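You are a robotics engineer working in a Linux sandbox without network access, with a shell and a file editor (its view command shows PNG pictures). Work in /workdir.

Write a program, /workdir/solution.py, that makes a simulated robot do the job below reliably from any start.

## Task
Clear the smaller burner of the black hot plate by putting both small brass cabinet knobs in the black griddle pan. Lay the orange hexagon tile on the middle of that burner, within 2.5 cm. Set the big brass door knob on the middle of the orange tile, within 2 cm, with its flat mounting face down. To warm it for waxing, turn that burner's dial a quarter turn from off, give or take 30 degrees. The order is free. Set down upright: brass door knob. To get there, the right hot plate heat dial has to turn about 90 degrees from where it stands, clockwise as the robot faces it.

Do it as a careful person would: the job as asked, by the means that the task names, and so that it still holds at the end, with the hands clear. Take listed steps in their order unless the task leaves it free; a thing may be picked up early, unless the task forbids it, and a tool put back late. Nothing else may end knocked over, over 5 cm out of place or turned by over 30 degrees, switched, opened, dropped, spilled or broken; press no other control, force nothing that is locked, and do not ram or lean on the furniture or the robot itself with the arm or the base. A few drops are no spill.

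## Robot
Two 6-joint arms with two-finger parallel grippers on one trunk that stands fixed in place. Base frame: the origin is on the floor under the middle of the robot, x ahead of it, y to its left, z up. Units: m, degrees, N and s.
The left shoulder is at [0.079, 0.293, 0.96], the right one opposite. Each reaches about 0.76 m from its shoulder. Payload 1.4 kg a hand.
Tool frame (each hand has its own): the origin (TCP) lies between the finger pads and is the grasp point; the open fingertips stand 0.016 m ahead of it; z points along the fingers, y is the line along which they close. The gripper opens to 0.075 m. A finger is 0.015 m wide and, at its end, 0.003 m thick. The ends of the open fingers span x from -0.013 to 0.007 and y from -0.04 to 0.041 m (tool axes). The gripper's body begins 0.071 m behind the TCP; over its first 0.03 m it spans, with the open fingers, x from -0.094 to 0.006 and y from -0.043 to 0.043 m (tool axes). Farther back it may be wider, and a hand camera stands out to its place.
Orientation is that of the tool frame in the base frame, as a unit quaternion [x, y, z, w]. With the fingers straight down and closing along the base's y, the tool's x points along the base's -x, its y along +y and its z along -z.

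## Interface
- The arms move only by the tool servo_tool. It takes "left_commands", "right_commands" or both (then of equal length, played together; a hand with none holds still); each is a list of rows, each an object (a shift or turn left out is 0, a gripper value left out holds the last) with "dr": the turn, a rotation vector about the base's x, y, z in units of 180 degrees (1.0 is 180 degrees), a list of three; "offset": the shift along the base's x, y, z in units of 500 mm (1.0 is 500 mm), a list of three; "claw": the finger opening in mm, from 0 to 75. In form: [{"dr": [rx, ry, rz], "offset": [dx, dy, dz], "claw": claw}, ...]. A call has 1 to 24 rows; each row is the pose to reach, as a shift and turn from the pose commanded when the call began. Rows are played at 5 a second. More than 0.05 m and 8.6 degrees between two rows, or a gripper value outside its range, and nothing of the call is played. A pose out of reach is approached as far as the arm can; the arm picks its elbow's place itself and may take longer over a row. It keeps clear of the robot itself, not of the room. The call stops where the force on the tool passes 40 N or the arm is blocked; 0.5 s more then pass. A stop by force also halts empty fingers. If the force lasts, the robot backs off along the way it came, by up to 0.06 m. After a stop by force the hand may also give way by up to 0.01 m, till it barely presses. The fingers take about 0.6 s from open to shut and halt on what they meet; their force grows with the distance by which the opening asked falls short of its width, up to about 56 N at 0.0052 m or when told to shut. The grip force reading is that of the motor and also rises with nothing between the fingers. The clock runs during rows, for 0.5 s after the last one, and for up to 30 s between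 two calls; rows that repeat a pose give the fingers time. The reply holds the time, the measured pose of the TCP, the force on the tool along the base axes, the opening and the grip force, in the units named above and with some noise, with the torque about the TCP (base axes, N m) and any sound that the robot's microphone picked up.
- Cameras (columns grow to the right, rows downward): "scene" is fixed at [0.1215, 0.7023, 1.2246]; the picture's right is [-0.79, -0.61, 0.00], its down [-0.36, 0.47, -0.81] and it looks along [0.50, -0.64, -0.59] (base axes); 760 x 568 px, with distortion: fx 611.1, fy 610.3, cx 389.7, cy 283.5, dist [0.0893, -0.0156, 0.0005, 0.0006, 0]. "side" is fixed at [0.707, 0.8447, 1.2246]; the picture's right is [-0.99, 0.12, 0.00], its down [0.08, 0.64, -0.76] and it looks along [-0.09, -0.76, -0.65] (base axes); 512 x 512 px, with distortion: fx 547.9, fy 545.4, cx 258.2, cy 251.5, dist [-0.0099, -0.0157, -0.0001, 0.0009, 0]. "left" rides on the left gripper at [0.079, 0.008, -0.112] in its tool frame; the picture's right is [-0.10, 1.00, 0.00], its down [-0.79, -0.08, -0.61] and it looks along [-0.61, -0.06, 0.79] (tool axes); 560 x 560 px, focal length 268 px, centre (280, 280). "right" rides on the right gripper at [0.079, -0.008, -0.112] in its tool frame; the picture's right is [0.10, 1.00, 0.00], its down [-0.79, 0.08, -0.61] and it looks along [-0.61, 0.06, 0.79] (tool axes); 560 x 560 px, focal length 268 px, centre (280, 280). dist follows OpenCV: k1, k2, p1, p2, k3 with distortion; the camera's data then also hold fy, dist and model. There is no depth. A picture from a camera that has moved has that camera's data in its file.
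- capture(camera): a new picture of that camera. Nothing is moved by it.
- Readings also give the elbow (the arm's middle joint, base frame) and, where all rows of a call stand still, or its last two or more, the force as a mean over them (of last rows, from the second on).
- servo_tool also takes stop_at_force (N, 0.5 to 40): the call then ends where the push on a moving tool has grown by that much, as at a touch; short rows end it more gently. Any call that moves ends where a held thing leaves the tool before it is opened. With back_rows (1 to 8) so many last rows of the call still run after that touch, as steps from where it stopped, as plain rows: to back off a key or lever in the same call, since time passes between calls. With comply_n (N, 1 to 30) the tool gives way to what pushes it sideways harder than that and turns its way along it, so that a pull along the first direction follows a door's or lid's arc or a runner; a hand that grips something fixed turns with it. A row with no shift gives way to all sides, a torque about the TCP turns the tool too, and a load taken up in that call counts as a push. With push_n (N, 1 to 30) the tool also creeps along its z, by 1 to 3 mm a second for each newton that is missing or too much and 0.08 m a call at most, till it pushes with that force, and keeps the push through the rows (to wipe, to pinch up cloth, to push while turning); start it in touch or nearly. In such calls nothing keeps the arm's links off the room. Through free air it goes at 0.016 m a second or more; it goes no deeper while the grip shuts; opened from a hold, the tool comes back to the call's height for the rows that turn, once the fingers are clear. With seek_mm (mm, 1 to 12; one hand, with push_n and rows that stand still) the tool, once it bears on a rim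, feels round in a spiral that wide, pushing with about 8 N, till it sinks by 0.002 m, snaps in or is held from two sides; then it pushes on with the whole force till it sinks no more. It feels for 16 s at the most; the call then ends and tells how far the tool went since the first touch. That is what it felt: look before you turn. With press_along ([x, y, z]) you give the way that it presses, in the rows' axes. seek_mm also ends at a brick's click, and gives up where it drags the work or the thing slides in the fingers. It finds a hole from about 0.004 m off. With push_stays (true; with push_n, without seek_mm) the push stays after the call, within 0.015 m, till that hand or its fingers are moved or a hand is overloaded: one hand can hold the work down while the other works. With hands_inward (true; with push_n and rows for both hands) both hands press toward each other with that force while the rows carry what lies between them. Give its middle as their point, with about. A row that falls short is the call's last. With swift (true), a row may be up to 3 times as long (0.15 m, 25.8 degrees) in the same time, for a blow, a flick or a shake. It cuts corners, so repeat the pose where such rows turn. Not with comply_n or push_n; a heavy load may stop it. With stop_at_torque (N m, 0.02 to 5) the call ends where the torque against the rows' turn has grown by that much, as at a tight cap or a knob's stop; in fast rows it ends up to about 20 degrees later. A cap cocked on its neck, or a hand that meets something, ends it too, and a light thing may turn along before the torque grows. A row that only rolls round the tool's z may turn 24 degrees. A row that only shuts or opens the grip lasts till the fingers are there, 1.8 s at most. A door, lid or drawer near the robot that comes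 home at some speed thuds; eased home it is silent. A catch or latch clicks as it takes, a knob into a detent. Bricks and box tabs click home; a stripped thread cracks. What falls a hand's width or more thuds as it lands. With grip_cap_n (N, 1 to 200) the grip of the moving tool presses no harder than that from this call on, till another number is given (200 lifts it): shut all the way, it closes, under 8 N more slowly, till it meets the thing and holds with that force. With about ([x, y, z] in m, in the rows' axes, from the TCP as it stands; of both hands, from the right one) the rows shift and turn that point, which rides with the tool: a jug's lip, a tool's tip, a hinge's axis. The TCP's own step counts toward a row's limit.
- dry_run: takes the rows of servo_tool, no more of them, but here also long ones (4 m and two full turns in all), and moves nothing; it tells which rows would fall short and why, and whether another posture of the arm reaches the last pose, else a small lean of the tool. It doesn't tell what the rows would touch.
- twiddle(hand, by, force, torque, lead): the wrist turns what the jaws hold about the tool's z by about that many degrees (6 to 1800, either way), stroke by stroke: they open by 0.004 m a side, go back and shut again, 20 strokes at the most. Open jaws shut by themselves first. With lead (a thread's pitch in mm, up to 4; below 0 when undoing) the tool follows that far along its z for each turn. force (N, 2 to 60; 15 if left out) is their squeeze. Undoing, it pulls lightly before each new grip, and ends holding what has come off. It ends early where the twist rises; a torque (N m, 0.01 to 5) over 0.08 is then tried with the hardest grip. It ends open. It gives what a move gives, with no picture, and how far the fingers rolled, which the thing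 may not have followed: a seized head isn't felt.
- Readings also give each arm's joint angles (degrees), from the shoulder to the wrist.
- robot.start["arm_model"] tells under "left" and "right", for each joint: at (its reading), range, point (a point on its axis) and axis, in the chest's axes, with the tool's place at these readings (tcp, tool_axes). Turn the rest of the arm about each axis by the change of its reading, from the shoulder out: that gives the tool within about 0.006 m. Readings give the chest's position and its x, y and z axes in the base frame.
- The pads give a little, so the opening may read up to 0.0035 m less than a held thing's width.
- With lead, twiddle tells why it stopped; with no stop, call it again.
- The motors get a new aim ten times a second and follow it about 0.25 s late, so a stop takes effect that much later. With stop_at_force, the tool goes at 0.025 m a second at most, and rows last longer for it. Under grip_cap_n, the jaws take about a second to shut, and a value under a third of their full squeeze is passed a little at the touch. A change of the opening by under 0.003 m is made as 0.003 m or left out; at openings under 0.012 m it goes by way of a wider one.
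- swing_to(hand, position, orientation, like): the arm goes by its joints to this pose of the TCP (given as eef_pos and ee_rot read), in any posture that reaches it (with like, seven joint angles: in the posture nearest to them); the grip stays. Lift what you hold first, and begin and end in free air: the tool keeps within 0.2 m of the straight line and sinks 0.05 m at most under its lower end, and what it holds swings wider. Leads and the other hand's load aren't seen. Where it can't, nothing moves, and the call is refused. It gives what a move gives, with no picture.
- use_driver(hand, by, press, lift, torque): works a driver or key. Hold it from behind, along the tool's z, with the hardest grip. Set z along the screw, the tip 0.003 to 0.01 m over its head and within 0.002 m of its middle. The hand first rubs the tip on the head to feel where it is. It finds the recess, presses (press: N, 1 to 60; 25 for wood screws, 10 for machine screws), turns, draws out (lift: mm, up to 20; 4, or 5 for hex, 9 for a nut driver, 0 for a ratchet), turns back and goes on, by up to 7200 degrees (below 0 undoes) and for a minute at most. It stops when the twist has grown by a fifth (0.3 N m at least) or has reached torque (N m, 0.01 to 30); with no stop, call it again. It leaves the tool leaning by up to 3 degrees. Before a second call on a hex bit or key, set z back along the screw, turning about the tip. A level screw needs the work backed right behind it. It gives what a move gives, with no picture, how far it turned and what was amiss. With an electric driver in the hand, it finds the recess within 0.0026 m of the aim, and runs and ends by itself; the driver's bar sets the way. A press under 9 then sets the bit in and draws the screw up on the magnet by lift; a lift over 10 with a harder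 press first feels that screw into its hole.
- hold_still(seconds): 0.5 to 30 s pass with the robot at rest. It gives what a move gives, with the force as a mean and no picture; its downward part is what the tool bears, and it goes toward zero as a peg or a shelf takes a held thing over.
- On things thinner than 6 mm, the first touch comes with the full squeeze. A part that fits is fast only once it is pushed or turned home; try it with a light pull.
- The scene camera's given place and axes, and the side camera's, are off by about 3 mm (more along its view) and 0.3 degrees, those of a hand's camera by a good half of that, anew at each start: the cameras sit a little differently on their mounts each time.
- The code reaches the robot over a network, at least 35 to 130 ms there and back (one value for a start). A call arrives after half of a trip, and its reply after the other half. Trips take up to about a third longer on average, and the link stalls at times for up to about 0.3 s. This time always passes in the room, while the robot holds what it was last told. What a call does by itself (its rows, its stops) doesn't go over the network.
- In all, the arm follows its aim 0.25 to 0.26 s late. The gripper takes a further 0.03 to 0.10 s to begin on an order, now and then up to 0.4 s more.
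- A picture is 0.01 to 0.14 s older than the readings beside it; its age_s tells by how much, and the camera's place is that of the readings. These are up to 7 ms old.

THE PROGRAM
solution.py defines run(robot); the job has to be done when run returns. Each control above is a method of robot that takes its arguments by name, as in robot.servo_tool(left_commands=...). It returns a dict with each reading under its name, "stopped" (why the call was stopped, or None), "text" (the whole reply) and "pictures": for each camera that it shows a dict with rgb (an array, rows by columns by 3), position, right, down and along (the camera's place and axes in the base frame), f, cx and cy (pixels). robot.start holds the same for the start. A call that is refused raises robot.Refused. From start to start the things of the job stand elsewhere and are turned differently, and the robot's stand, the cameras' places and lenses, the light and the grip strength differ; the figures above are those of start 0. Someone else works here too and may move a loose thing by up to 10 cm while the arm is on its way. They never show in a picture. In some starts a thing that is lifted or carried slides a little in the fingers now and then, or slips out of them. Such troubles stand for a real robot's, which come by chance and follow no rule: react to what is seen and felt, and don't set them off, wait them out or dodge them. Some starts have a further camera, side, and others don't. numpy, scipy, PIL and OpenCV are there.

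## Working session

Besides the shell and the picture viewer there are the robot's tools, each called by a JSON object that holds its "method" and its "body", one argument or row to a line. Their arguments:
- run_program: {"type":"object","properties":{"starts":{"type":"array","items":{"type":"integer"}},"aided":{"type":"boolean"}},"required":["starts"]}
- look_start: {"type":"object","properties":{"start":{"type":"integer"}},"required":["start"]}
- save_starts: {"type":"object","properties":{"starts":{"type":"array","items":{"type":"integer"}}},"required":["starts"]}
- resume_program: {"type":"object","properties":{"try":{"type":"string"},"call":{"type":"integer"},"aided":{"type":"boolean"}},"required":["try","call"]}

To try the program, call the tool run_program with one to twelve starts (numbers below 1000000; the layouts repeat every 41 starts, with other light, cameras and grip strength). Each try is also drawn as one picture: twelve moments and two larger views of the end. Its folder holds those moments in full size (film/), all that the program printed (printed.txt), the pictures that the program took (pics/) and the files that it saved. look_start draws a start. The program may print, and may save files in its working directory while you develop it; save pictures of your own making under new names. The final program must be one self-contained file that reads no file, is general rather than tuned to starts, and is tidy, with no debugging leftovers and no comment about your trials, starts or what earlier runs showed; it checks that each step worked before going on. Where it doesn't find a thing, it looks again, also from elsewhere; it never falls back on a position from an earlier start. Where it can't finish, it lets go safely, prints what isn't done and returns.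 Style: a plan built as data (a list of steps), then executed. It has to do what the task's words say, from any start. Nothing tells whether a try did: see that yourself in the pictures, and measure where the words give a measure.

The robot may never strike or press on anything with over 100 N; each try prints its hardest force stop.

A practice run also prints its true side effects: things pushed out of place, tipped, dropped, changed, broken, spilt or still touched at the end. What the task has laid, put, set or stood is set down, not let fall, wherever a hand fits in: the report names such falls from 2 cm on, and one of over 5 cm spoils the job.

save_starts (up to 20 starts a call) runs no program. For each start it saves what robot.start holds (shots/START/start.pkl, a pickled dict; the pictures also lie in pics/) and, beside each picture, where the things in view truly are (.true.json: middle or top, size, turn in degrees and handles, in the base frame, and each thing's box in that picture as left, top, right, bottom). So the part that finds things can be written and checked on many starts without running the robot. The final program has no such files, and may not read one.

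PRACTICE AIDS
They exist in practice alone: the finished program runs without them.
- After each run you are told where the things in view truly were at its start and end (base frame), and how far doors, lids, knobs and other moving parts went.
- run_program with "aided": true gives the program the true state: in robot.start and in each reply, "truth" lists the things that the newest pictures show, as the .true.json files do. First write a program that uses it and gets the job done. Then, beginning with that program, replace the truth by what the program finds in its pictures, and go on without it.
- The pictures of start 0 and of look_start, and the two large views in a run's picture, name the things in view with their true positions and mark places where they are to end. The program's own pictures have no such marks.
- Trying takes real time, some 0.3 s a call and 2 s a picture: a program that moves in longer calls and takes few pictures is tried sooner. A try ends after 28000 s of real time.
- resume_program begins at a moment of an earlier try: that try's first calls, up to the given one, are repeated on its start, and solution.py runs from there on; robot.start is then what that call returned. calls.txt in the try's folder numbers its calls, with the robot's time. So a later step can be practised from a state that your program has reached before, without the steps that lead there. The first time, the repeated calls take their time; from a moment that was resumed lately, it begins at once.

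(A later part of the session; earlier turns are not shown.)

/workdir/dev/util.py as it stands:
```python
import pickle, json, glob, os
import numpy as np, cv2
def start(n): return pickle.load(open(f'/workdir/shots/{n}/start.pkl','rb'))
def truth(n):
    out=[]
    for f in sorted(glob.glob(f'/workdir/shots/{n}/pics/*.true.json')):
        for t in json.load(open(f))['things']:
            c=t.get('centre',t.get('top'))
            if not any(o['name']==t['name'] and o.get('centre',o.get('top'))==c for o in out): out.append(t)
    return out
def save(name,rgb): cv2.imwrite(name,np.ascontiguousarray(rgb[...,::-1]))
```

View /workdir/dev/c1.png

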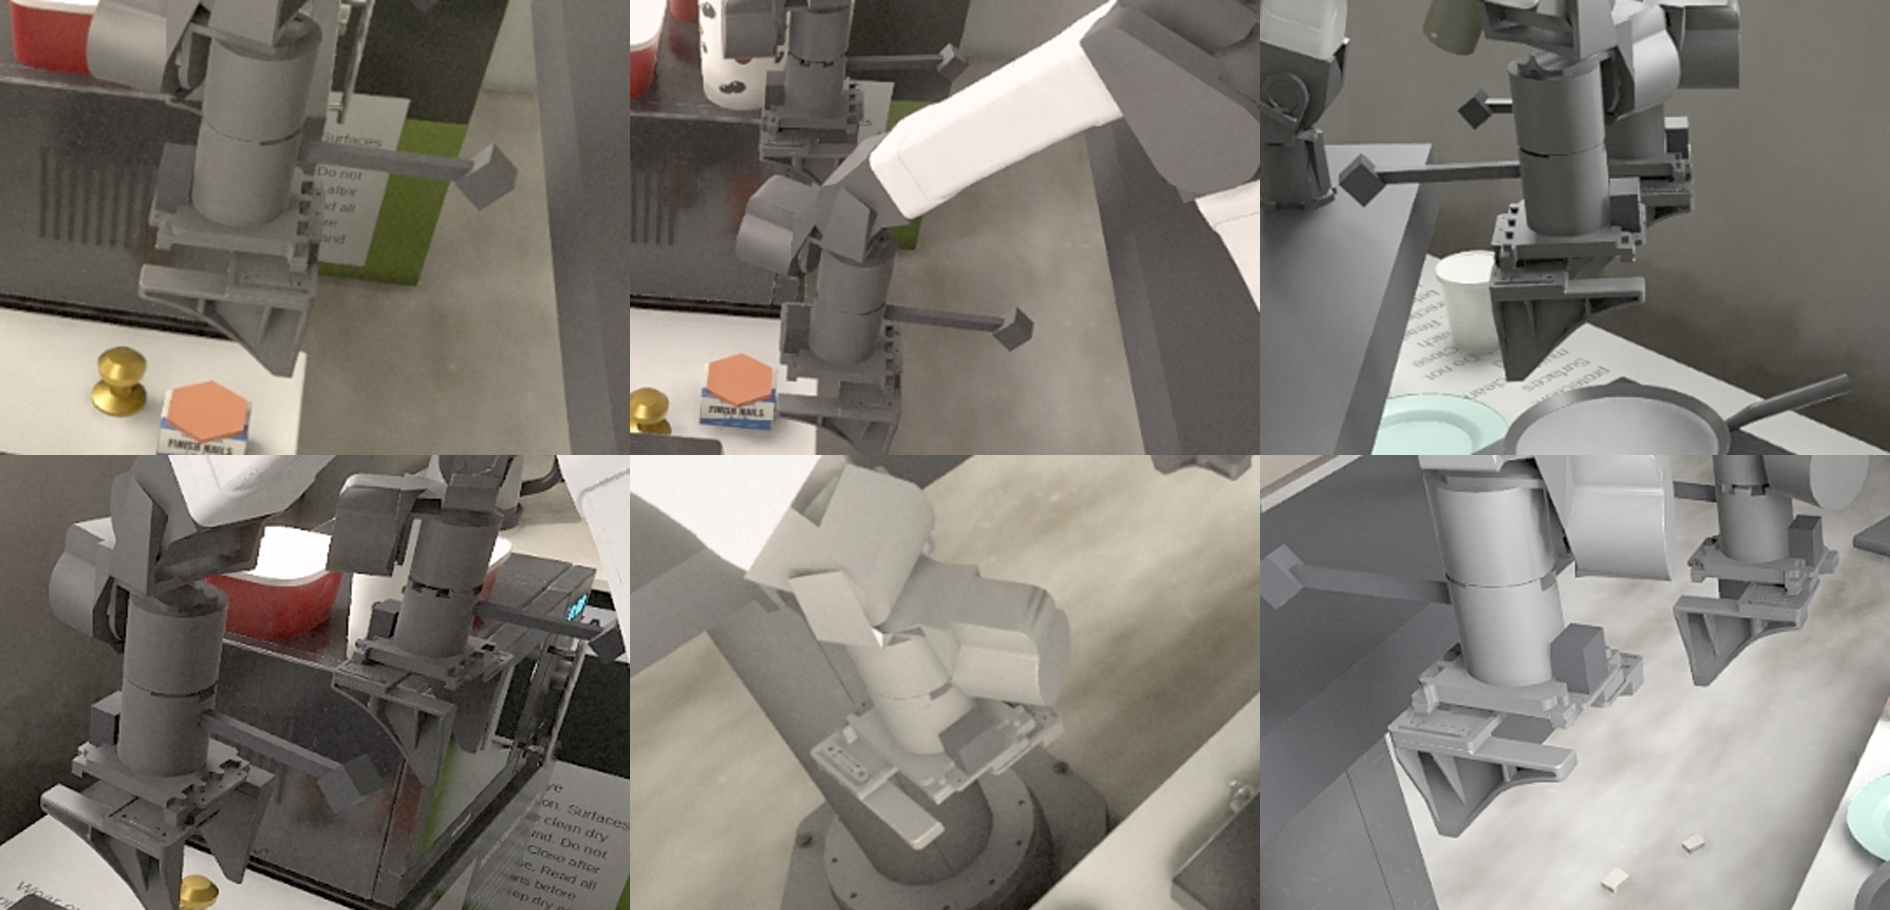

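```bash
cd /workdir/dev; cat > kin0.py <<'E'
from util import *
from scipy.spatial.transform import Rotation as Rot
for side,sg in (('left',1),('right',-1)):
  rows=[]
  for n in range(60):
    m=start(n)['arm_model'][side]; P=np.array(m['point']); A=np.array(m['axis']); q=np.array(m['at']); T=np.array(m['tcp']); X=np.array(m['tool_axes'])
    az=np.radians(-sg*q[0]); er=np.array([np.cos(az),np.sin(az),0]); et=np.array([-np.sin(az),np.cos(az),0])
    pl=lambda v: np.array([v@er,v[2]])
    u=pl(P[3]-P[1]); f=pl(P[4]-P[3])
    # wrist point: closest between axes 5 and 6
    s=np.linalg.lstsq(np.array([A[5],-A[6]]).T,P[6]-P[5],rcond=None)[0]; W=P[5]+s[0]*A[5]
    w=pl(W-P[4]); ang=lambda v: np.degrees(np.arctan2(v[0],v[1]))
    zt=X[2]
    rows.append([(P[1]-P[0])@er,np.linalg.norm(u),np.linalg.norm(f),np.linalg.norm(w),(W-P[0])@et,ang(u)-q[1],ang(f)-q[1]-q[3],(ang(w)-q[1]-q[3]-q[4])%360,*(X@(T-W)),zt@A[6]])
  rows=np.array(rows); np.set_printoptions(precision=4,suppress=True,linewidth=150); print(rows.mean(0)); print(rows.std(0))
s=start(0); print(s['arm_model']['left']['tool_axes'], Rot.from_quat(s['left_ee_rot']).as_matrix())
for n in range(6):
  s=start(n)
  for h in ('left','right'):
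    R=Rot.from_quat(s[h+'_ee_rot']).as_matrix(); p=s['pictures'][h]
    print(n,h,R.T@(p['position']-s[h+'_eef_pos']),R.T@p['right'],R.T@p['along'],p['f'],p['rgb'].shape)
E
python3 kin0.py
```

```text
[  0.02     0.264    0.2522   0.074    0.       0.0004 -13.7614 186.0019   0.044    0.       0.1663  -1.    ]
[  0.       0.       0.       0.       0.       0.0085   0.0108 179.8777   0.       0.       0.       0.0001]
[  0.02     0.264    0.2522   0.074   -0.       0.0011 -13.7598 185.998    0.044    0.       0.1663   1.    ]
[  0.       0.       0.       0.       0.       0.0076   0.0103 179.8732   0.       0.       0.       0.0001]
[[-1.0, 0.0022, -0.0044], [0.0022, 1.0, 0.0065], [0.0044, 0.0064, -1.0]] [[-1.     0.004  0.006]
 [ 0.004  1.     0.006]
 [-0.006  0.006 -1.   ]]
0 left [ 0.079   0.0075 -0.1131] [-0.095   0.9955  0.0005] [-0.6092 -0.0586  0.7908] 267.8 (560, 560, 3)
0 right [ 0.0795 -0.0078 -0.113 ] [0.0988 0.9951 0.0001] [-0.6105  0.0606  0.7897] 267.8 (560, 560, 3)
1 left [ 0.0793  0.0071 -0.1131] [-0.0956  0.9955 -0.0016] [-0.6097 -0.0572  0.7906] 267.8 (560, 560, 3)
1 right [ 0.0794 -0.0079 -0.1128] [ 0.0983  0.9952 -0.0022] [-0.6096  0.0619  0.7902] 267.8 (560, 560, 3)
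2 left [ 0.0788  0.0074 -0.1127] [-0.0974  0.9953 -0.0009] [-0.6103 -0.0589  0.79  ] 267.8 (560, 560, 3)
2 right [ 0.0788 -0.0081 -0.1131] [0.098  0.9952 0.0013] [-0.609   0.059   0.7911] 267.8 (560, 560, 3)
3 left [ 0.0785  0.0078 -0.1128] [-0.098   0.9952 -0.0003] [-0.607  -0.0595  0.7925] 267.8 (560, 560, 3)
3 right [ 0.0784 -0.0079 -0.1127] [ 0.0957  0.9955 -0.0012] [-0.6092  0.0595  0.7908] 267.8 (560, 560, 3)
4 left [ 0.0788  0.0078 -0.1131] [-0.0974  0.9952 -0.0005] [-0.6099 -0.0593  0.7903] 267.8 (560, 560, 3)
4 right [ 0.0785 -0.0077 -0.1134] [ 0.0973  0.9952 -0.0007] [-0.6093  0.0602  0.7907] 267.8 (560, 560, 3)
5 left [ 0.0787  0.0076 -0.1128] [-0.0964  0.9953  0.0003] [-0.6091 -0.0592  0.7909] 267.8 (560, 560, 3)
5 right [ 0.0792 -0.0081 -0.1131] [0.0972 0.9953 0.0002] [-0.6088  0.0593  0.791 ] 267.8 (560, 560, 3)
```

```bash
cd /workdir/dev; cat >> util.py <<'E'
def project(p,X):
    X=np.asarray(X,float); d=X-np.asarray(p['position']); 
    z=d@np.asarray(p['along']); x=d@np.asarray(p['right'])/z; y=d@np.asarray(p['down'])/z
    if 'dist' in p:
        k1,k2,p1,p2,k3=p['dist']; r2=x*x+y*y; g=1+k1*r2+k2*r2*r2+k3*r2**3
        x,y=x*g+2*p1*x*y+p2*(r2+2*x*x),y*g+p1*(r2+2*y*y)+2*p2*x*y
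    return np.stack([p['f']*x+p['cx'],p.get('fy',p['f'])*y+p['cy']],-1)
def frame(n):
    hp=[t for t in truth(n) if t['name']=='right plate'][0]; a=np.radians(hp['yaw']+90)
    c=np.array([hp['top'][0],hp['top'][1],0]); return c,np.array([[np.cos(a),-np.sin(a),0],[np.sin(a),np.cos(a),0],[0,0,1]])
E
cat > top.py <<'E'
from util import *
def rect(z,xr,yr,res,ns=range(60)):
    xs=np.arange(xr[1],xr[0],-res); ys=np.arange(yr[1],yr[0],-res)
    G=np.stack(np.broadcast_arrays(xs[:,None],ys[None,:],z),-1); L=[]
    for n in ns:
        c,R=frame(n); s=start(n)
        for cam in ('scene','side'):
            p=s['pictures'][cam]; uv=project(p,G@R.T+c).astype(np.float32)
            im=cv2.remap(p['rgb'],uv[...,0],uv[...,1],cv2.INTER_LINEAR).astype(np.float16)
            h,w=p['rgb'].shape[:2]; im[(uv[...,0]<0)|(uv[...,0]>w-1)|(uv[...,1]<0)|(uv[...,1]>h-1)]=np.nan
            L.append(im)
    m=np.zeros(L[0].shape); k=np.zeros(L[0].shape)
    for im in L: m+=np.nan_to_num(im.astype(float)); k+=~np.isnan(im)
    o=(255*(m/np.maximum(k,1)/255)**.6).astype(np.uint8).copy()
    for x in np.arange(np.ceil(xr[0]*20)/20,xr[1],.05):
        r=int((xr[1]-x)/res); cv2.line(o,(0,r),(12,r),(0,255,0)); cv2.putText(o,'%.2f'%x,(14,r+4),0,.4,(0,255,0))
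    for y in np.arange(np.ceil(yr[0]*20)/20,yr[1],.05):
        r=int((yr[1]-y)/res); cv2.line(o,(r,0),(r,12),(0,255,0)); cv2.putText(o,'%.2f'%y,(r-15,24),0,.4,(0,255,0))
    return o
if __name__=='__main__':
    save('c1.png',np.vstack([rect(.44,(-.3,.3),(-.6,.8),.001),rect(.507,(-.3,.3),(-.6,.8),.001)]))
E
python3 top.py
```

```text
(no output)
```

View /workdir/dev/c1.png

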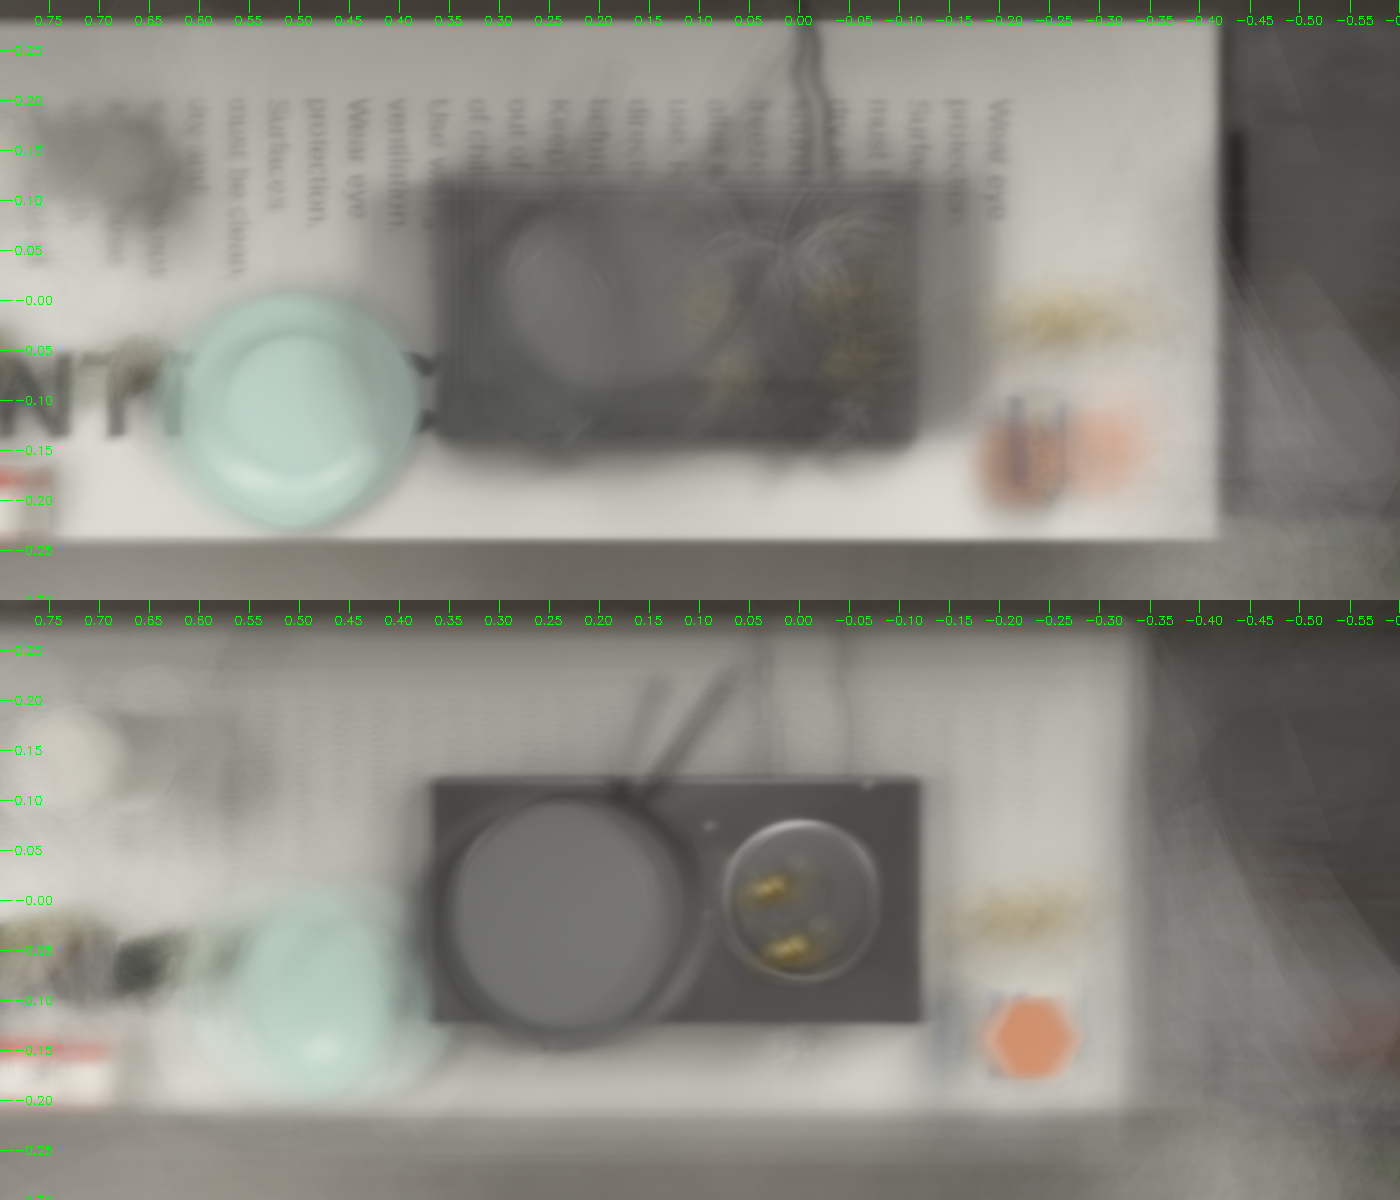

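```bash
cd /workdir/dev; cat > lib0.py <<'E'
import pickle, time
import numpy as np, cv2
from scipy.spatial.transform import Rotation as Rot
np.set_printoptions(precision=4,suppress=True,linewidth=170)
UP,FORE,WR=0.264,0.2522,0.074
TOOL=np.array([0.044,0,0.1663])
SG={'left':1,'right':-1}
def rx(a): return Rot.from_euler('x',a,degrees=True).as_matrix()
def ry(a): return Rot.from_euler('y',a,degrees=True).as_matrix()
def rz(a): return Rot.from_euler('z',a,degrees=True).as_matrix()
def canon(hand,q):
    s=SG[hand]; return np.array([-s*q[0],q[1],q[3]-13.76,q[4],-s*(q[5]-90),-s*q[6]])
def fk(hand,q):
    a,s,e,w,b,c=q; ph=s+e+13.76+w
    d=lambda t: np.array([np.sin(np.radians(t)),0,np.cos(np.radians(t))])
    W=np.array([.06,.3*SG[hand],.96])+rz(a)@(np.array([.02,0,0])+UP*d(s)+FORE*d(s+e)+WR*d(ph))
    R=rz(a)@ry(ph)@rx(b)@rz(c)
    return W+R@TOOL,R
def ik(hand,p,R):
    W=p-R@TOOL-np.array([.06,.3*SG[hand],.96]); a=np.degrees(np.arctan2(W[1],W[0]))
    M=rz(-a)@R; ph,b,c=Rot.from_matrix(M).as_euler('YXZ',degrees=True); ph%=360
    r=np.hypot(W[0],W[1])-.02-WR*np.sin(np.radians(ph)); z=W[2]-WR*np.cos(np.radians(ph))
    D=np.hypot(r,z); ce=(D*D-UP*UP-FORE*FORE)/(2*UP*FORE)
    e=np.degrees(np.arccos(np.clip(ce,-1,1)))
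    s=np.degrees(np.arctan2(r,z)-np.arctan2(FORE*np.sin(np.radians(e)),UP+FORE*np.cos(np.radians(e))))
    q=np.array([a,s,e,ph-s-e-13.76,b,c])
    ok=ce<=1 and s<=118 and abs(q[3])<=88 and abs(b)<=88 and abs(c)<=118
    return q,ok
def ori(az,pitch,roll=0): return rz(az)@ry(90+pitch)@rz(roll)
class Bot:
    def __init__(s,robot):
        s.r=robot; s.last=robot.start; s.log=[]; s.truth=robot.start.get('truth')
        s.cmd={h:s.pose(h) for h in SG}
    def pose(s,h): return np.array(s.last[h+'_eef_pos']),Rot.from_quat(s.last[h+'_ee_rot']).as_matrix()
    def q(s,h): return canon(h,s.last[h+'_joint angles'])
    def note(s,r,tag):
        s.last={**s.last,**r}; s.log.append((tag,r))
        if r.get('truth'): s.truth=r['truth']
        return r
    def play(s,h,poses,claw=None,tag='',**kw):
        for i in range(0,len(poses),24):
            p0,R0=s.cmd[h]; rows=[]
            for p,R in poses[i:i+24]:
                row={'offset':((p-p0)/.5).tolist(),'dr':(Rot.from_matrix(R@R0.T).as_rotvec()/np.pi).tolist()}
                if claw is not None: row['claw']=claw
                rows.append(row)
            r=s.note(s.r.servo_tool(**{h+'_commands':rows},**kw),tag); s.cmd[h]=poses[i:i+24][-1]
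            if r['stopped']: print('STOP',r['stopped']); s.cmd[h]=s.pose(h); break
        return r
    def line(s,h,p,R=None,claw=None,step=.02,**kw):
        p0,R0=s.cmd[h]; R=R0 if R is None else R; v=Rot.from_matrix(R@R0.T).as_rotvec(); p=np.array(p,float)
        n=int(max(np.linalg.norm(p-p0)/step,np.degrees(np.linalg.norm(v))/6))+1
        return s.play(h,[(p0+(p-p0)*t,Rot.from_rotvec(v*t).as_matrix()@R0) for t in np.arange(1,n+1)/n],claw,**kw)
    def grip(s,h,claw,**kw): return s.play(h,[s.cmd[h]]*3,claw,**kw)
    def shot(s,cam,tag=''): return s.note(s.r.capture(camera=cam),tag)['pictures'][cam]
    def show(s,h,tag=''):
        p,R=s.pose(h); pc,Rc=s.cmd[h]; L=s.last
        print(tag,h,'p',p,'err',(p-pc)*1000,'rot',np.degrees(Rot.from_matrix(R@Rc.T).as_rotvec()).round(1),'q',s.q(h).round(1),'F',L[h+'_contact_force'],'w',L[h+'_gripper_width'],L[h+'_grip_force'])
    def get(s,name): return [t for t in s.truth if t['name']==name]
    def dump(s): pickle.dump(s.log,open('log.pkl','wb'))
E
cat > e1.py <<'E'
def run(robot):
    B=Bot(robot); h='right'
    print(robot.start['truth'] if not isinstance(robot.start['truth'],list) else len(robot.start['truth']))
    for w in (50,30,15,0):
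        r=B.grip(h,w); B.show(h); B.shot(h,'w%d'%w)
    print(r.keys(), list(r['pictures']), r['text'])
    B.grip(h,75)
    dial=np.array([.499,.015,.479])
    for az,pit,d in ((20,60,.12),(20,45,.08),(15,40,.04)):
        R=ori(az,pit); p=dial-d*R[:,2]; print(ik(h,p,R))
        B.line(h,p,R); B.show(h); B.shot(h,'dial'); B.shot('scene')
    B.line(h,[.40,-.1,.65],ori(25,40)); B.show(h)
    R=ori(27,20)
    for x in (.62,.66,.68,.69,.70,.72,.70,.66):
        p=np.array([x,.02,.66]); print(ik(h,p,R)); r=B.line(h,p,R); B.show(h); print(r['stopped'], r['text'][:300] if x==.72 else '')
    B.shot(h); B.shot('scene')
    print(robot.dry_run(right_commands=[{'offset':[.2,0,0]}]))
    B.dump()
E
cat lib0.py e1.py > ../solution.py; python3 -c "
from lib0 import *; from util import *
s=start(0)
for h in SG:
    q=canon(h,s[h+'_joint angles']); p,R=fk(h,q); print(q,p,s[h+'_eef_pos'],ik(h,p,R))
dial=np.array([.499,.015,.479])
for az,pit,d in ((20,60,.12),(20,45,.08),(15,40,.04)):
    R=ori(az,pit); p=dial-d*R[:,2]; print(ik('right',p,R), p+R@[.079,0,-.113])
for x in (.62,.66,.68,.69,.70,.72): print(ik('right',np.array([x,.02,.66]),ori(27,20)))
"
```

```text
[-19.2   36.6   80.54  48.9   -0.4  -19.  ] [0.3967 0.1688 0.8164] [0.3968, 0.169, 0.8159] (array([-19.2 ,  36.6 ,  80.54,  48.9 ,  -0.4 , -19.  ]), np.True_)
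[19.9  31.8  96.44 37.6   0.4  19.9 ] [ 0.3538 -0.1789  0.7876] [0.3538, -0.1793, 0.7873] (array([19.9 , 31.8 , 96.44, 37.6 ,  0.4 , 19.9 ]), np.True_)
(array([ 39.3552,  74.6326,  74.3044, -11.275 ,   9.5386,  16.9206]), np.True_) [ 0.3252 -0.0482  0.6413]
(array([ 41.1399,  85.555 ,  78.1527, -40.4735,  14.7745,  15.2918]), np.True_) [ 0.3183 -0.0508  0.5596]
(array([ 41.8978,  95.7562,  64.5852, -40.8458,  20.277 ,  18.0598]), np.True_) [ 0.3367 -0.0285  0.5168]
(array([ 30.5138,  84.5452,  58.4941, -46.7646,   3.3016,   1.2031]), np.True_)
(array([ 28.3536,  91.1744,  41.5309, -36.4601,   1.2719,   0.463 ]), np.True_)
(array([ 27.3756,  96.2914,  29.5111, -29.5621,   0.3529,   0.1285]), np.True_)
(array([ 26.9096, 100.065 ,  21.0504, -24.8754,  -0.0849,  -0.0309]), np.True_)
(array([ 26.4581, 108.1125,   3.867 , -15.7386,  -0.5092,  -0.1853]), np.True_)
(array([ 25.5961, 109.34  ,   0.    , -13.0945,  -1.3192,  -0.4803]), np.False_)
```

{"method": "run_program", "body": {
  "starts": [0],
  "aided": true
}}

```text
start 0: the program ran to its end; ended at 26 s after 30 calls; force stops 0; side effects: none; picture: runs/004_start0/film.png
truly, at the start (base frame, m): cabinet knob middle [0.59, 0.03, 0.527], turned 180.0 degrees; griddle pan middle [0.686, 0.217, 0.537], turned -30.0 degrees; cabinet knob middle [0.65, 0.05, 0.527], turned 180.0 degrees; hexagon floor tile middle [0.5, -0.22, 0.493], turned 180.0 degrees; right plate top [0.64, 0.015, 0.515], turned -90.0 degrees; brass door knob middle [0.619, -0.248, 0.472], turned 51.0 degrees; right hot plate heat dial middle [0.499, 0.015, 0.479], turned to 210.0 degrees (shut 210.0, open 0.0); soda cup middle [0.53, -0.475, 0.815], turned 180.0 degrees; finish nail box middle [0.5, -0.22, 0.465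], turned 180.0 degrees; left hot plate heat dial middle [0.499, 0.265, 0.479], turned to 210.0 degrees (shut 210.0, open 0.0); hot plate middle [0.635, 0.14, 0.477], turned -90.0 degrees
truly, at the end (base frame, m): cabinet knob middle [0.59, 0.03, 0.527], turned 180.0 degrees; griddle pan middle [0.686, 0.217, 0.537], turned -30.0 degrees; cabinet knob middle [0.65, 0.05, 0.527], turned 180.0 degrees; hexagon floor tile middle [0.5, -0.22, 0.493], turned 180.0 degrees; right plate top [0.64, 0.015, 0.515], turned -90.0 degrees; brass door knob middle [0.619, -0.248, 0.472], turned 51.0 degrees; right hot plate heat dial middle [0.499, 0.015, 0.479], turned to 210.0 degrees (shut 210.0, open 0.0); hot plate middle [0.635, 0.14, 0.477], turned -90.0 degrees; finish nail box middle [0.5, -0.22, 0.465], turned 180.0 degrees; left hot plate heat dial middle [0.499, 0.265, 0.479], turned to 210.0 degrees (shut 210.0, open 0.0); hot plate cord middle [0.964, 0.039, 0.367]
truly, parts that move: right hot plate heat dial turns from 210 (shut) to 0 (open) degrees: 210 at the start, 210 to 210 on the way, 210 at the end; left hot plate heat dial turns from 210 (shut) to 0 (open) degrees: 210 at the start, 210 to 210 on the way, 210 at the end
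rue_)
 right p [0.6751 0.0135 0.6431] err [-24.9  -6.5 -16.9] rot [-0.5  1.8 -0.2] q [ 27.   97.8  28.9 -28.6   0.1   0.4] F [10.9, 5.1, -8.6] w 0.075 0.0
None 
(array([ 28.3536,  91.1744,  41.5309, -36.4601,   1.2719,   0.463 ]), np.True_)
 right p [0.6365 0.0169 0.6482] err [-23.5  -3.1 -11.8] rot [-0.5  1.   0.2] q [ 29.2  88.7  50.2 -41.5   1.9   0.7] F [7.1, 2.8, -5.1] w 0.075 0.0
None 
{'stopped': None, 'text': 'right hand would fall short: row 1 (row 1: the arm is stretched; short by 0.039 m and 0.0 degrees; no clear posture reaches the last pose from here)', 'right hand would fall short': 'row 1 (row 1: the arm is stretched; short by 0.039 m and 0.0 degrees; no clear posture reaches the last pose from here)', 'truth': [{'name': 'cabinet knob', 'centre': [0.59, 0.03, 0.527], 'size': [0.03, 0.03, 0.025], 'yaw': 180.0, 'tilt': 0, 'foot_top_z': [0.515, 0.54]}, {'name': 'griddle pan', 'centre': [0.686, 0.217, 0.537], 'size': [0.402, 0.25, 0.053], 'yaw': -30.0, 'tilt': 0, 'foot_top_z': [0.51, 0.563], 'handles': [[0.809, 0.146, 0.545]]}, {'name': 'cabinet knob', 'centre': [0.65, 0.05, 0.527], 'size': [0.03, 0.03, 0.025], 'yaw': 180.0, 'tilt': 0, 'foot_top_z': [0.515, 0.54]}, {'name': 'hexagon floor tile', 'centre': [0.5, -0.22, 0.493], 'size': [0.09, 0.078, 0.007], 'yaw': 180.0, 'tilt': 0, 'foot_top_z': [0.49, 0.497]}, {'name': 'right plate', 'top': [0.64, 0.015, 0.515], 'size': [0.112, 0.112], 'yaw': -90.0}, {'name': 'brass door knob', 'centre': [0.619, -0.248, 0.472], 'size': [0.062, 0.062, 0.064], 'yaw': 51.0, 'tilt': 0, 'foot_top_z': [0.44, 0.504]}, {'name': 'right hot plate heat dial', 'centre': [0.499, 0.015, 0.479], 'handles': [[0.5, 0.015, 0.478]], 'moves': 'turns', 'axis': [-0.98, 0.0, 0.21], 'pivot': [0.509, 0.015, 0.476], 'now': 210.0, 'shut_open': [210.0, 0.0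]}, {'name': 'hot plate', 'centre': [0.635, 0.14, 0.477], 'size': [0.5, 0.261, 0.075], 'yaw': -90.0, 'tilt': 0, 'foot_top_z': [0.44, 0.515]}, {'name': 'finish nail box', 'centre': [0.5, -0.22, 0.465], 'size': [0.09, 0.06, 0.05], 'yaw': 180.0, 'tilt': 0, 'foot_top_z': [0.44, 0.49]}, {'name': 'left hot plate heat dial', 'centre': [0.499, 0.265, 0.479], 'handles': [[0.5, 0.265, 0.478]], 'moves': 'turns', 'axis': [-0.98, 0.0, 0.21], 'pivot': [0.509, 0.265, 0.476], 'now': 210.0, 'shut_open': [210.0, 0.0]}, {'name': 'hot plate cord', 'centre': [0.964, 0.039, 0.367], 'corners': [[0.751, 0.0, 0.467], [1.07, 0.08, 0.439], [1.07, 0.08, 0.439], [0.751, 0.0, 0.467]], 'top_z': 0.467}], 'pictures': {}}
```

```bash
cd /workdir; ls runs/004_start0 runs/004_start0/pics; cut -c1-260 runs/004_start0/printed.txt | grep -v "^{'stopped" | head -80; head -40 runs/004_start0/calls.txt | cut -c1-200
```

```text
runs/004_start0:
calls.txt
film
film.png
log.pkl
pics
printed.txt
solution.py

runs/004_start0/pics:
000_left.json
000_left.png
000_right.json
000_right.png
000_scene.json
000_scene.png
000_side.json
000_side.png
002_right.json
002_right.png
004_right.json
004_right.png
006_right.json
006_right.png
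009_right.json
009_right.png
013_right.json
013_right.png
014_scene.json
014_scene.png
016_right.json
016_right.png
017_scene.json
017_scene.png
019_right.json
019_right.png
020_scene.json
020_scene.png
032_right.json
032_right.png
033_scene.json
033_scene.png
11
 right p [ 0.354  -0.1794  0.7873] err [ 0.2 -0.1  0. ] rot [0. 0. 0.] q [19.8 31.8 96.4 37.6  0.4 19.9] F [-0.1, -0.3, -0.8] w 0.0501 0.0
 right p [ 0.354  -0.1795  0.7873] err [ 0.2 -0.2  0. ] rot [ 0.  -0.  -0.1] q [19.8 31.8 96.4 37.6  0.4 19.9] F [0.5, -0.4, 0.2] w 0.03 0.0
 right p [ 0.3541 -0.1795  0.7873] err [ 0.3 -0.2  0. ] rot [ 0.  -0.  -0.1] q [19.8 31.8 96.4 37.6  0.4 19.9] F [0.6, 0.3, 0.1] w 0.015 0.0
 right p [ 0.3541 -0.1795  0.7873] err [ 0.3 -0.2  0. ] rot [ 0.  -0.  -0.1] q [19.8 31.8 96.4 37.6  0.4 19.9] F [-0.7, 0.2, 0.6] w 0.0 43.0
dict_keys(['stopped', 'text', 'clock', 'left_eef_pos', 'left_ee_rot', 'left_contact_force', 'left_mean force', 'left_torque', 'left_gripper_width', 'left_grip_force', 'left_joint angles', 'left_elbow', 'right_eef_pos', 'right_ee_rot', 'right_contact_force', 'r
left_eef_pos: [0.3968, 0.1692, 0.8159]
left_ee_rot: [0.001, 1.0, 0.003, 0.003]
left_contact_force: [-0.2, -0.1, -0.1]
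left_mean force: [-0.29, 0.23, 0.1]
left_torque: [-0.02, -0.02, 0.0]
left_gripper_width: 0.075
left_grip_force: 0.1
left_joint angles: [19.2, 36.6, 0.0, 94.3, 48.9, 90.4, 19.0]
left_elbow: [0.2281, 0.2422, 1.1721]
right_eef_pos: [0.3541, -0.1795, 0.7873]
right_ee_rot: [0.001, 1.0, -0.003, 0.004]
right_contact_force: [-0.7, 0.2, 0.6]
right_mean force: [0.21, 0.07, -0.36]
right_torque: [0.01, 0.01, 0.01]
right_gripper_width: 0.0
right_grip_force: 43.0
right_joint angles: [19.8, 31.8, 0.0, 110.2, 37.6, 90.4, 19.9]
right_elbow: [0.21, -0.246, 1.184]
right joints allow a turn about the tool's z of: [100.0, -140.0]
chest position: [-0.0002, 0.0001, 0.9599]
chest axes: [[1.0, 0.0, 0.0], [0.0, 1.0, 0.0], [0.0, 0.0, 1.0]]
(array([ 39.3552,  74.6326,  74.3044, -11.275 ,   9.5386,  16.9206]), np.True_)
 right p [ 0.4431 -0.0065  0.5868] err [ 0.4816 -0.9788  3.877 ] rot [ 0.6  0.3 -0.3] q [ 39.   73.8  75.  -11.2   8.9  17.2] F [-2.7, -4.3, 4.4] w 0.075 0.0
(array([ 41.1399,  85.555 ,  78.1527, -40.4735,  14.7745,  15.2918]), np.True_)
 right p [ 0.4493 -0.0034  0.5408] err [3.457  0.9476 5.2315] rot [ 0.8 -0.1 -0.2] q [ 40.7  84.7  78.5 -40.5  14.2  15.5] F [0.8, -0.6, 2.0] w 0.075 0.2
(array([ 41.8978,  95.7562,  64.5852, -40.8458,  20.277 ,  18.0598]), np.True_)
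 right p [0.4716 0.0074 0.5082] err [2.1977 0.3307 3.4885] rot [0.2 0.1 0.7] q [ 41.5  95.1  65.1 -40.9  19.5  17.5] F [-2.0, -2.9, 5.0] w 0.075 0.2
 right p [ 0.397  -0.1006  0.6436] err [-3.  -0.6 -6.4] rot [-0.3  1.  -0.3] q [ 32.6  61.3 121.3 -65.2   5.9   5.3] F [-0.1, 1.5, -4.2] w 0.075 0.1
(array([ 30.5138,  84.5452,  58.4941, -46.7646,   3.3016,   1.2031]), np.True_)
 right p [0.6201 0.0228 0.6667] err [0.1 2.8 6.7] rot [ 0.5 -0.5 -0.2] q [ 30.8  83.8  59.2 -47.4   3.5   1.5] F [-6.9, -4.2, 6.3] w 0.075 0.1
None 
(array([ 28.3536,  91.1744,  41.5309, -36.4601,   1.2719,   0.463 ]), np.True_)
 right p [0.6614 0.0231 0.6672] err [1.4 3.1 7.2] rot [ 0.8 -0.5 -0.3] q [ 28.6  90.5  41.9 -36.9   1.6   1. ] F [-9.6, -4.9, 6.4] w 0.075 0.0
None 
(array([ 27.3756,  96.2914,  29.5111, -29.5621,   0.3529,   0.1285]), np.True_)
 right p [0.6815 0.0229 0.6679] err [1.5 2.9 7.9] rot [ 0.8 -0.5 -0.3] q [ 27.6  95.4  30.2 -30.2   0.7   0.7] F [-10.0, -4.4, 6.2] w 0.075 0.1
None 
(array([ 26.9096, 100.065 ,  21.0504, -24.8754,  -0.0849,  -0.0309]), np.True_)
 right p [0.6911 0.0234 0.6671] err [1.1 3.4 7.1] rot [ 0.8 -0.6 -0.3] q [ 27.2  99.2  21.8 -25.6   0.3   0.5] F [-14.2, -7.1, 8.6] w 0.075 0.0
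None 
(array([ 26.4581, 108.1125,   3.867 , -15.7386,  -0.5092,  -0.1853]), np.True_)
 right p [0.7025 0.0232 0.6685] err [2.5 3.2 8.5] rot [ 0.7 -0.5 -0.4] q [ 26.6 106.9   4.9 -16.4  -0.2   0.4] F [-4.4, -1.7, 3.6] w 0.075 0.0
None 
(array([ 25.5961, 109.34  ,   0.    , -13.0945,  -1.3192,  -0.4803]), np.False_)
 right p [0.7027 0.0231 0.6688] err [-17.3   3.1   8.8] rot [ 0.7 -0.5 -0.4] q [ 26.6 106.9   4.9 -16.4  -0.2   0.4] F [-2.7, 0.6, 1.8] w 0.075 0.0
None clock: 23.7
left_eef_pos: [0.3968, 0.1692, 0.816]
left_ee_rot: [0.001, 1.0, 0.003, 0.003]
left_contact_force: [1.2, 0.2, 0.7]
left_torque: [0.03, 0.01, -0.01]
left_gripper_width: 0.075
left_grip_force: 0.1
left_joint angles: [19.2, 36.6, 0.0, 94.3, 48.9, 90.4, 19.0]
left_elbow: [0.2281, 0.2422, 1.17
(array([ 26.4581, 108.1125,   3.867 , -15.7386,  -0.5092,  -0.1853]), np.True_)
 right p [0.6751 0.0135 0.6431] err [-24.9  -6.5 -16.9] rot [-0.5  1.8 -0.2] q [ 27.   97.8  28.9 -28.6   0.1   0.4] F [10.9, 5.1, -8.6] w 0.075 0.0
None 
(array([ 28.3536,  91.1744,  41.5309, -36.4601,   1.2719,   0.463 ]), np.True_)
 right p [0.6365 0.0169 0.6482] err [-23.5  -3.1 -11.8] rot [-0.5  1.   0.2] q [ 29.2  88.7  50.2 -41.5   1.9   0.7] F [7.1, 2.8, -5.1] w 0.075 0.0
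None 
1 1.2 s servo_tool
2 1.3 s capture
3 2.6 s servo_tool
4 2.7 s capture
5 4.1 s servo_tool
6 4.1 s capture
7 5.5 s servo_tool
8 5.5 s capture
9 7.1 s servo_tool
10 10.7 s servo_tool
11 10.7 s capture
12 10.8 s capture
13 12.0 s servo_tool
14 12.0 s capture
15 12.1 s capture
16 13.3 s servo_tool
17 13.3 s capture
18 13.4 s capture
19 16.0 s servo_tool
20 19.1 s servo_tool
21 20.3 s servo_tool
22 21.3 s servo_tool
23 22.1 s servo_tool
24 22.9 s servo_tool
25 23.7 s servo_tool
26 24.6 s servo_tool
27 25.6 s servo_tool
28 25.6 s capture
29 25.7 s capture
30 25.8 s dry_run
```

View /workdir/runs/004_start0/film.png

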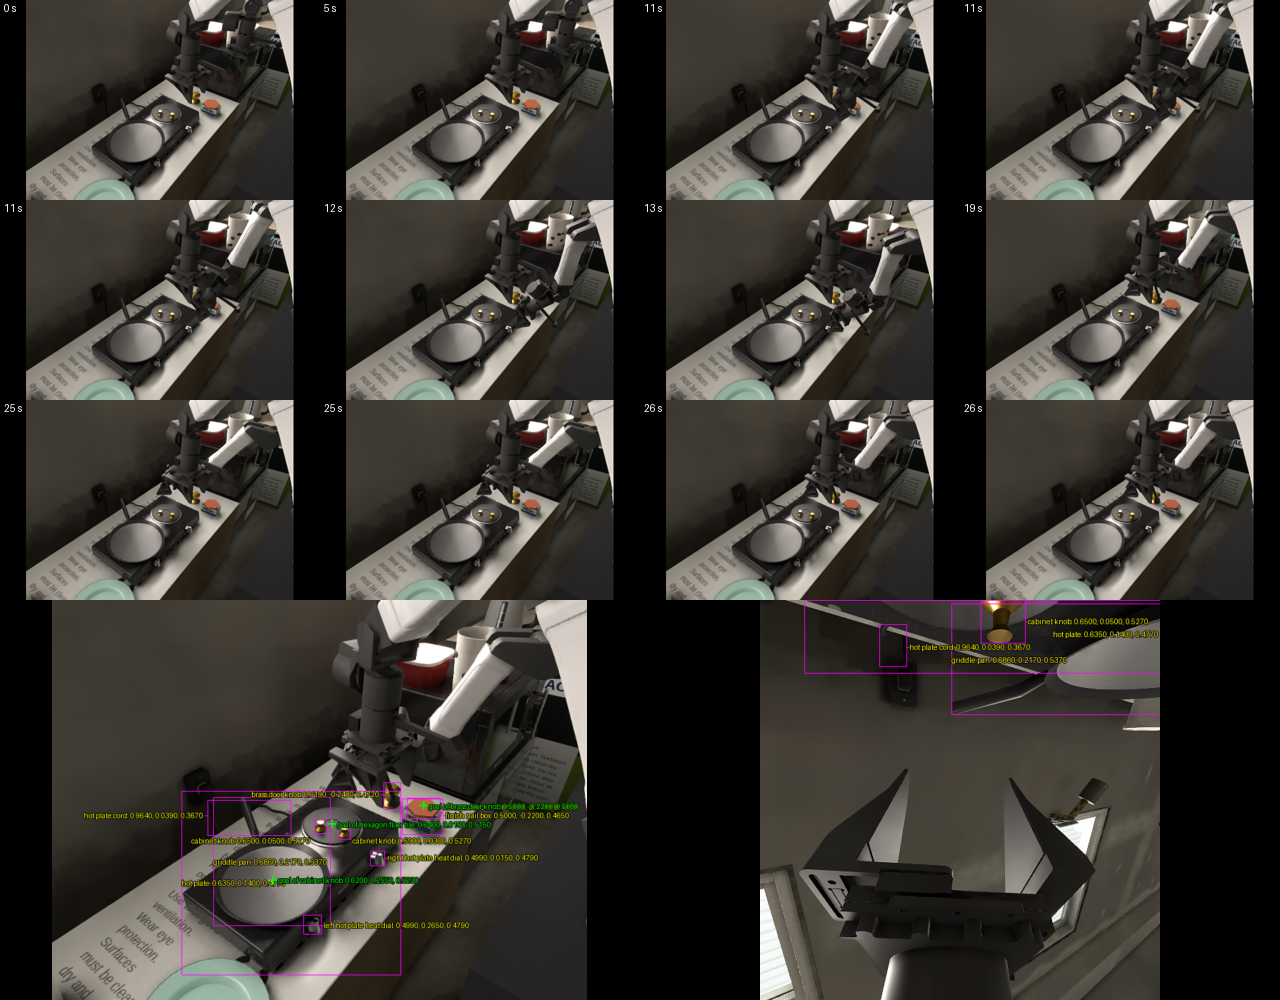

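```bash
cd /workdir/dev; cat > mont.py <<'E'
import sys,cv2,numpy as np,os
def mont(files,out,cols=3,h=560,gamma=.7,flip=True):
    ims=[]
    for f in files:
        im=cv2.imread(f); 
        if flip and ('left' in os.path.basename(f) or 'right' in os.path.basename(f)): im=im[::-1,::-1]
        im=cv2.resize(im,(int(im.shape[1]*h/im.shape[0]),h),interpolation=cv2.INTER_CUBIC)
        im=(255*(im/255.)**gamma).astype(np.uint8); cv2.putText(im,os.path.basename(f),(4,16),0,.55,(0,255,255),1); ims.append(im)
    rows=[np.hstack(ims[i:i+cols]) for i in range(0,len(ims),cols)]; W=max(r.shape[1] for r in rows)
    cv2.imwrite(out,np.vstack([np.pad(r,((0,0),(0,W-r.shape[1]),(0,0))) for r in rows]))
if __name__=='__main__':
    import glob
    d=sys.argv[1]; fs=[]
    for k in sys.argv[4:]: fs+=sorted(glob.glob(f'/workdir/runs/{d}*/pics/{k}*.png'))
    mont(fs,'/workdir/dev/c1.png',int(sys.argv[2]),int(sys.argv[3]))
E
python3 mont.py 004 3 620 002 006 009 013 016 019
```

```text
(no output)
```

View /workdir/dev/c1.png

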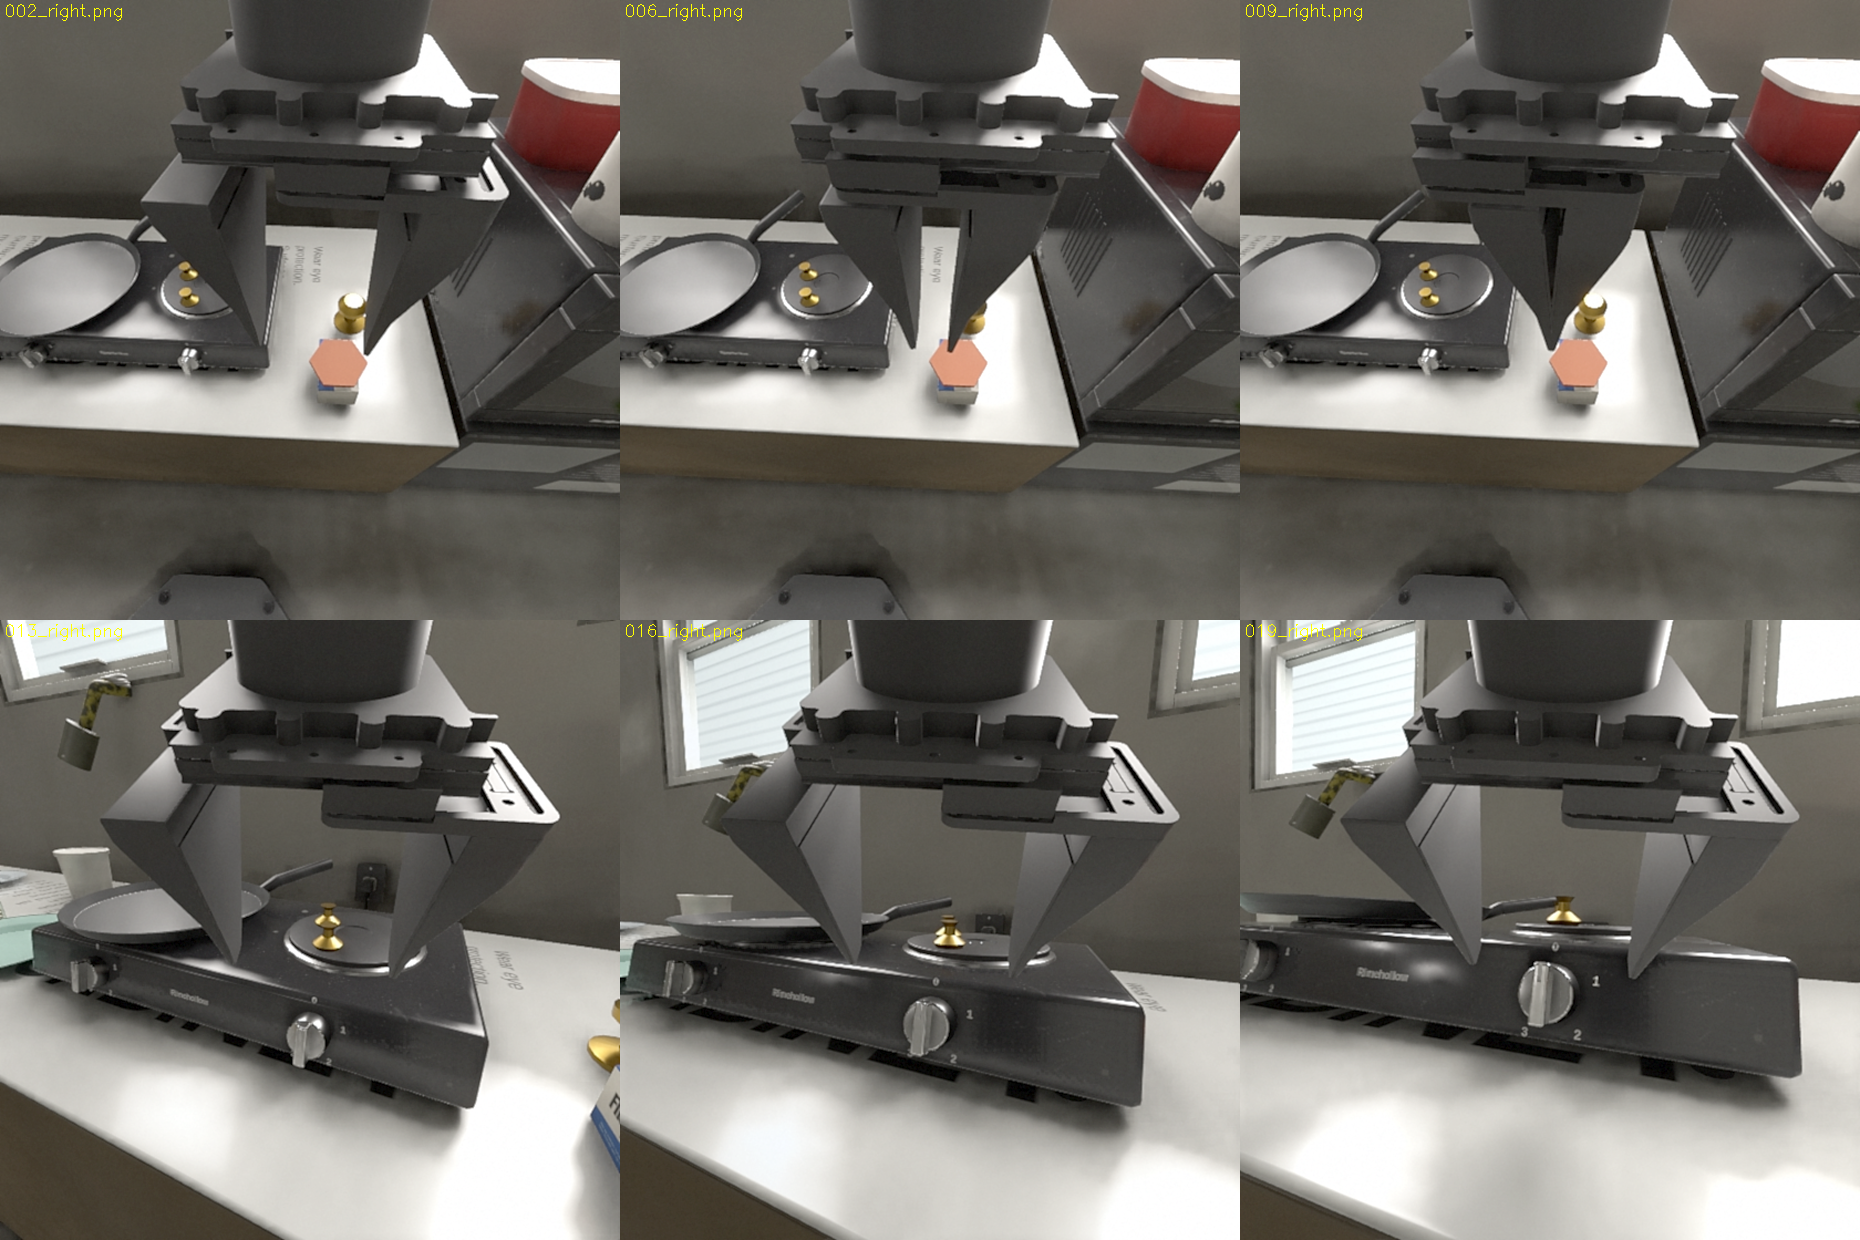

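```bash
cd /workdir/dev; python3 -c "
import cv2,numpy as np
o=[]
for k,(x,y) in (('013',(306,1040-620)),('016',(926-620,1022-620)),('019',(1548-1240,990-620))):
    im=cv2.imread(f'../runs/004_start0/pics/{k}_right.png')[::-1,::-1]; x=int(x*560/620); y=int(y*560/620)
    o.append(cv2.resize((255*(im[y-45:y+45,x-45:x+45]/255.)**.7).astype(np.uint8),(630,630),interpolation=cv2.INTER_CUBIC))
im=cv2.imread(f'../runs/004_start0/pics/013_right.png')[::-1,::-1]; a=cv2.resize((255*(im[245:335,240:400]/255.)**.7).astype(np.uint8),(945,532),interpolation=cv2.INTER_CUBIC)
im=cv2.imread(f'../runs/004_start0/pics/016_right.png')[::-1,::-1]; b=cv2.resize((255*(im[245:335,240:400]/255.)**.7).astype(np.uint8),(945,532),interpolation=cv2.INTER_CUBIC)
cv2.imwrite('c1.png',np.vstack([np.hstack(o),np.hstack([a,b])]))
"
```

```text
(no output)
```

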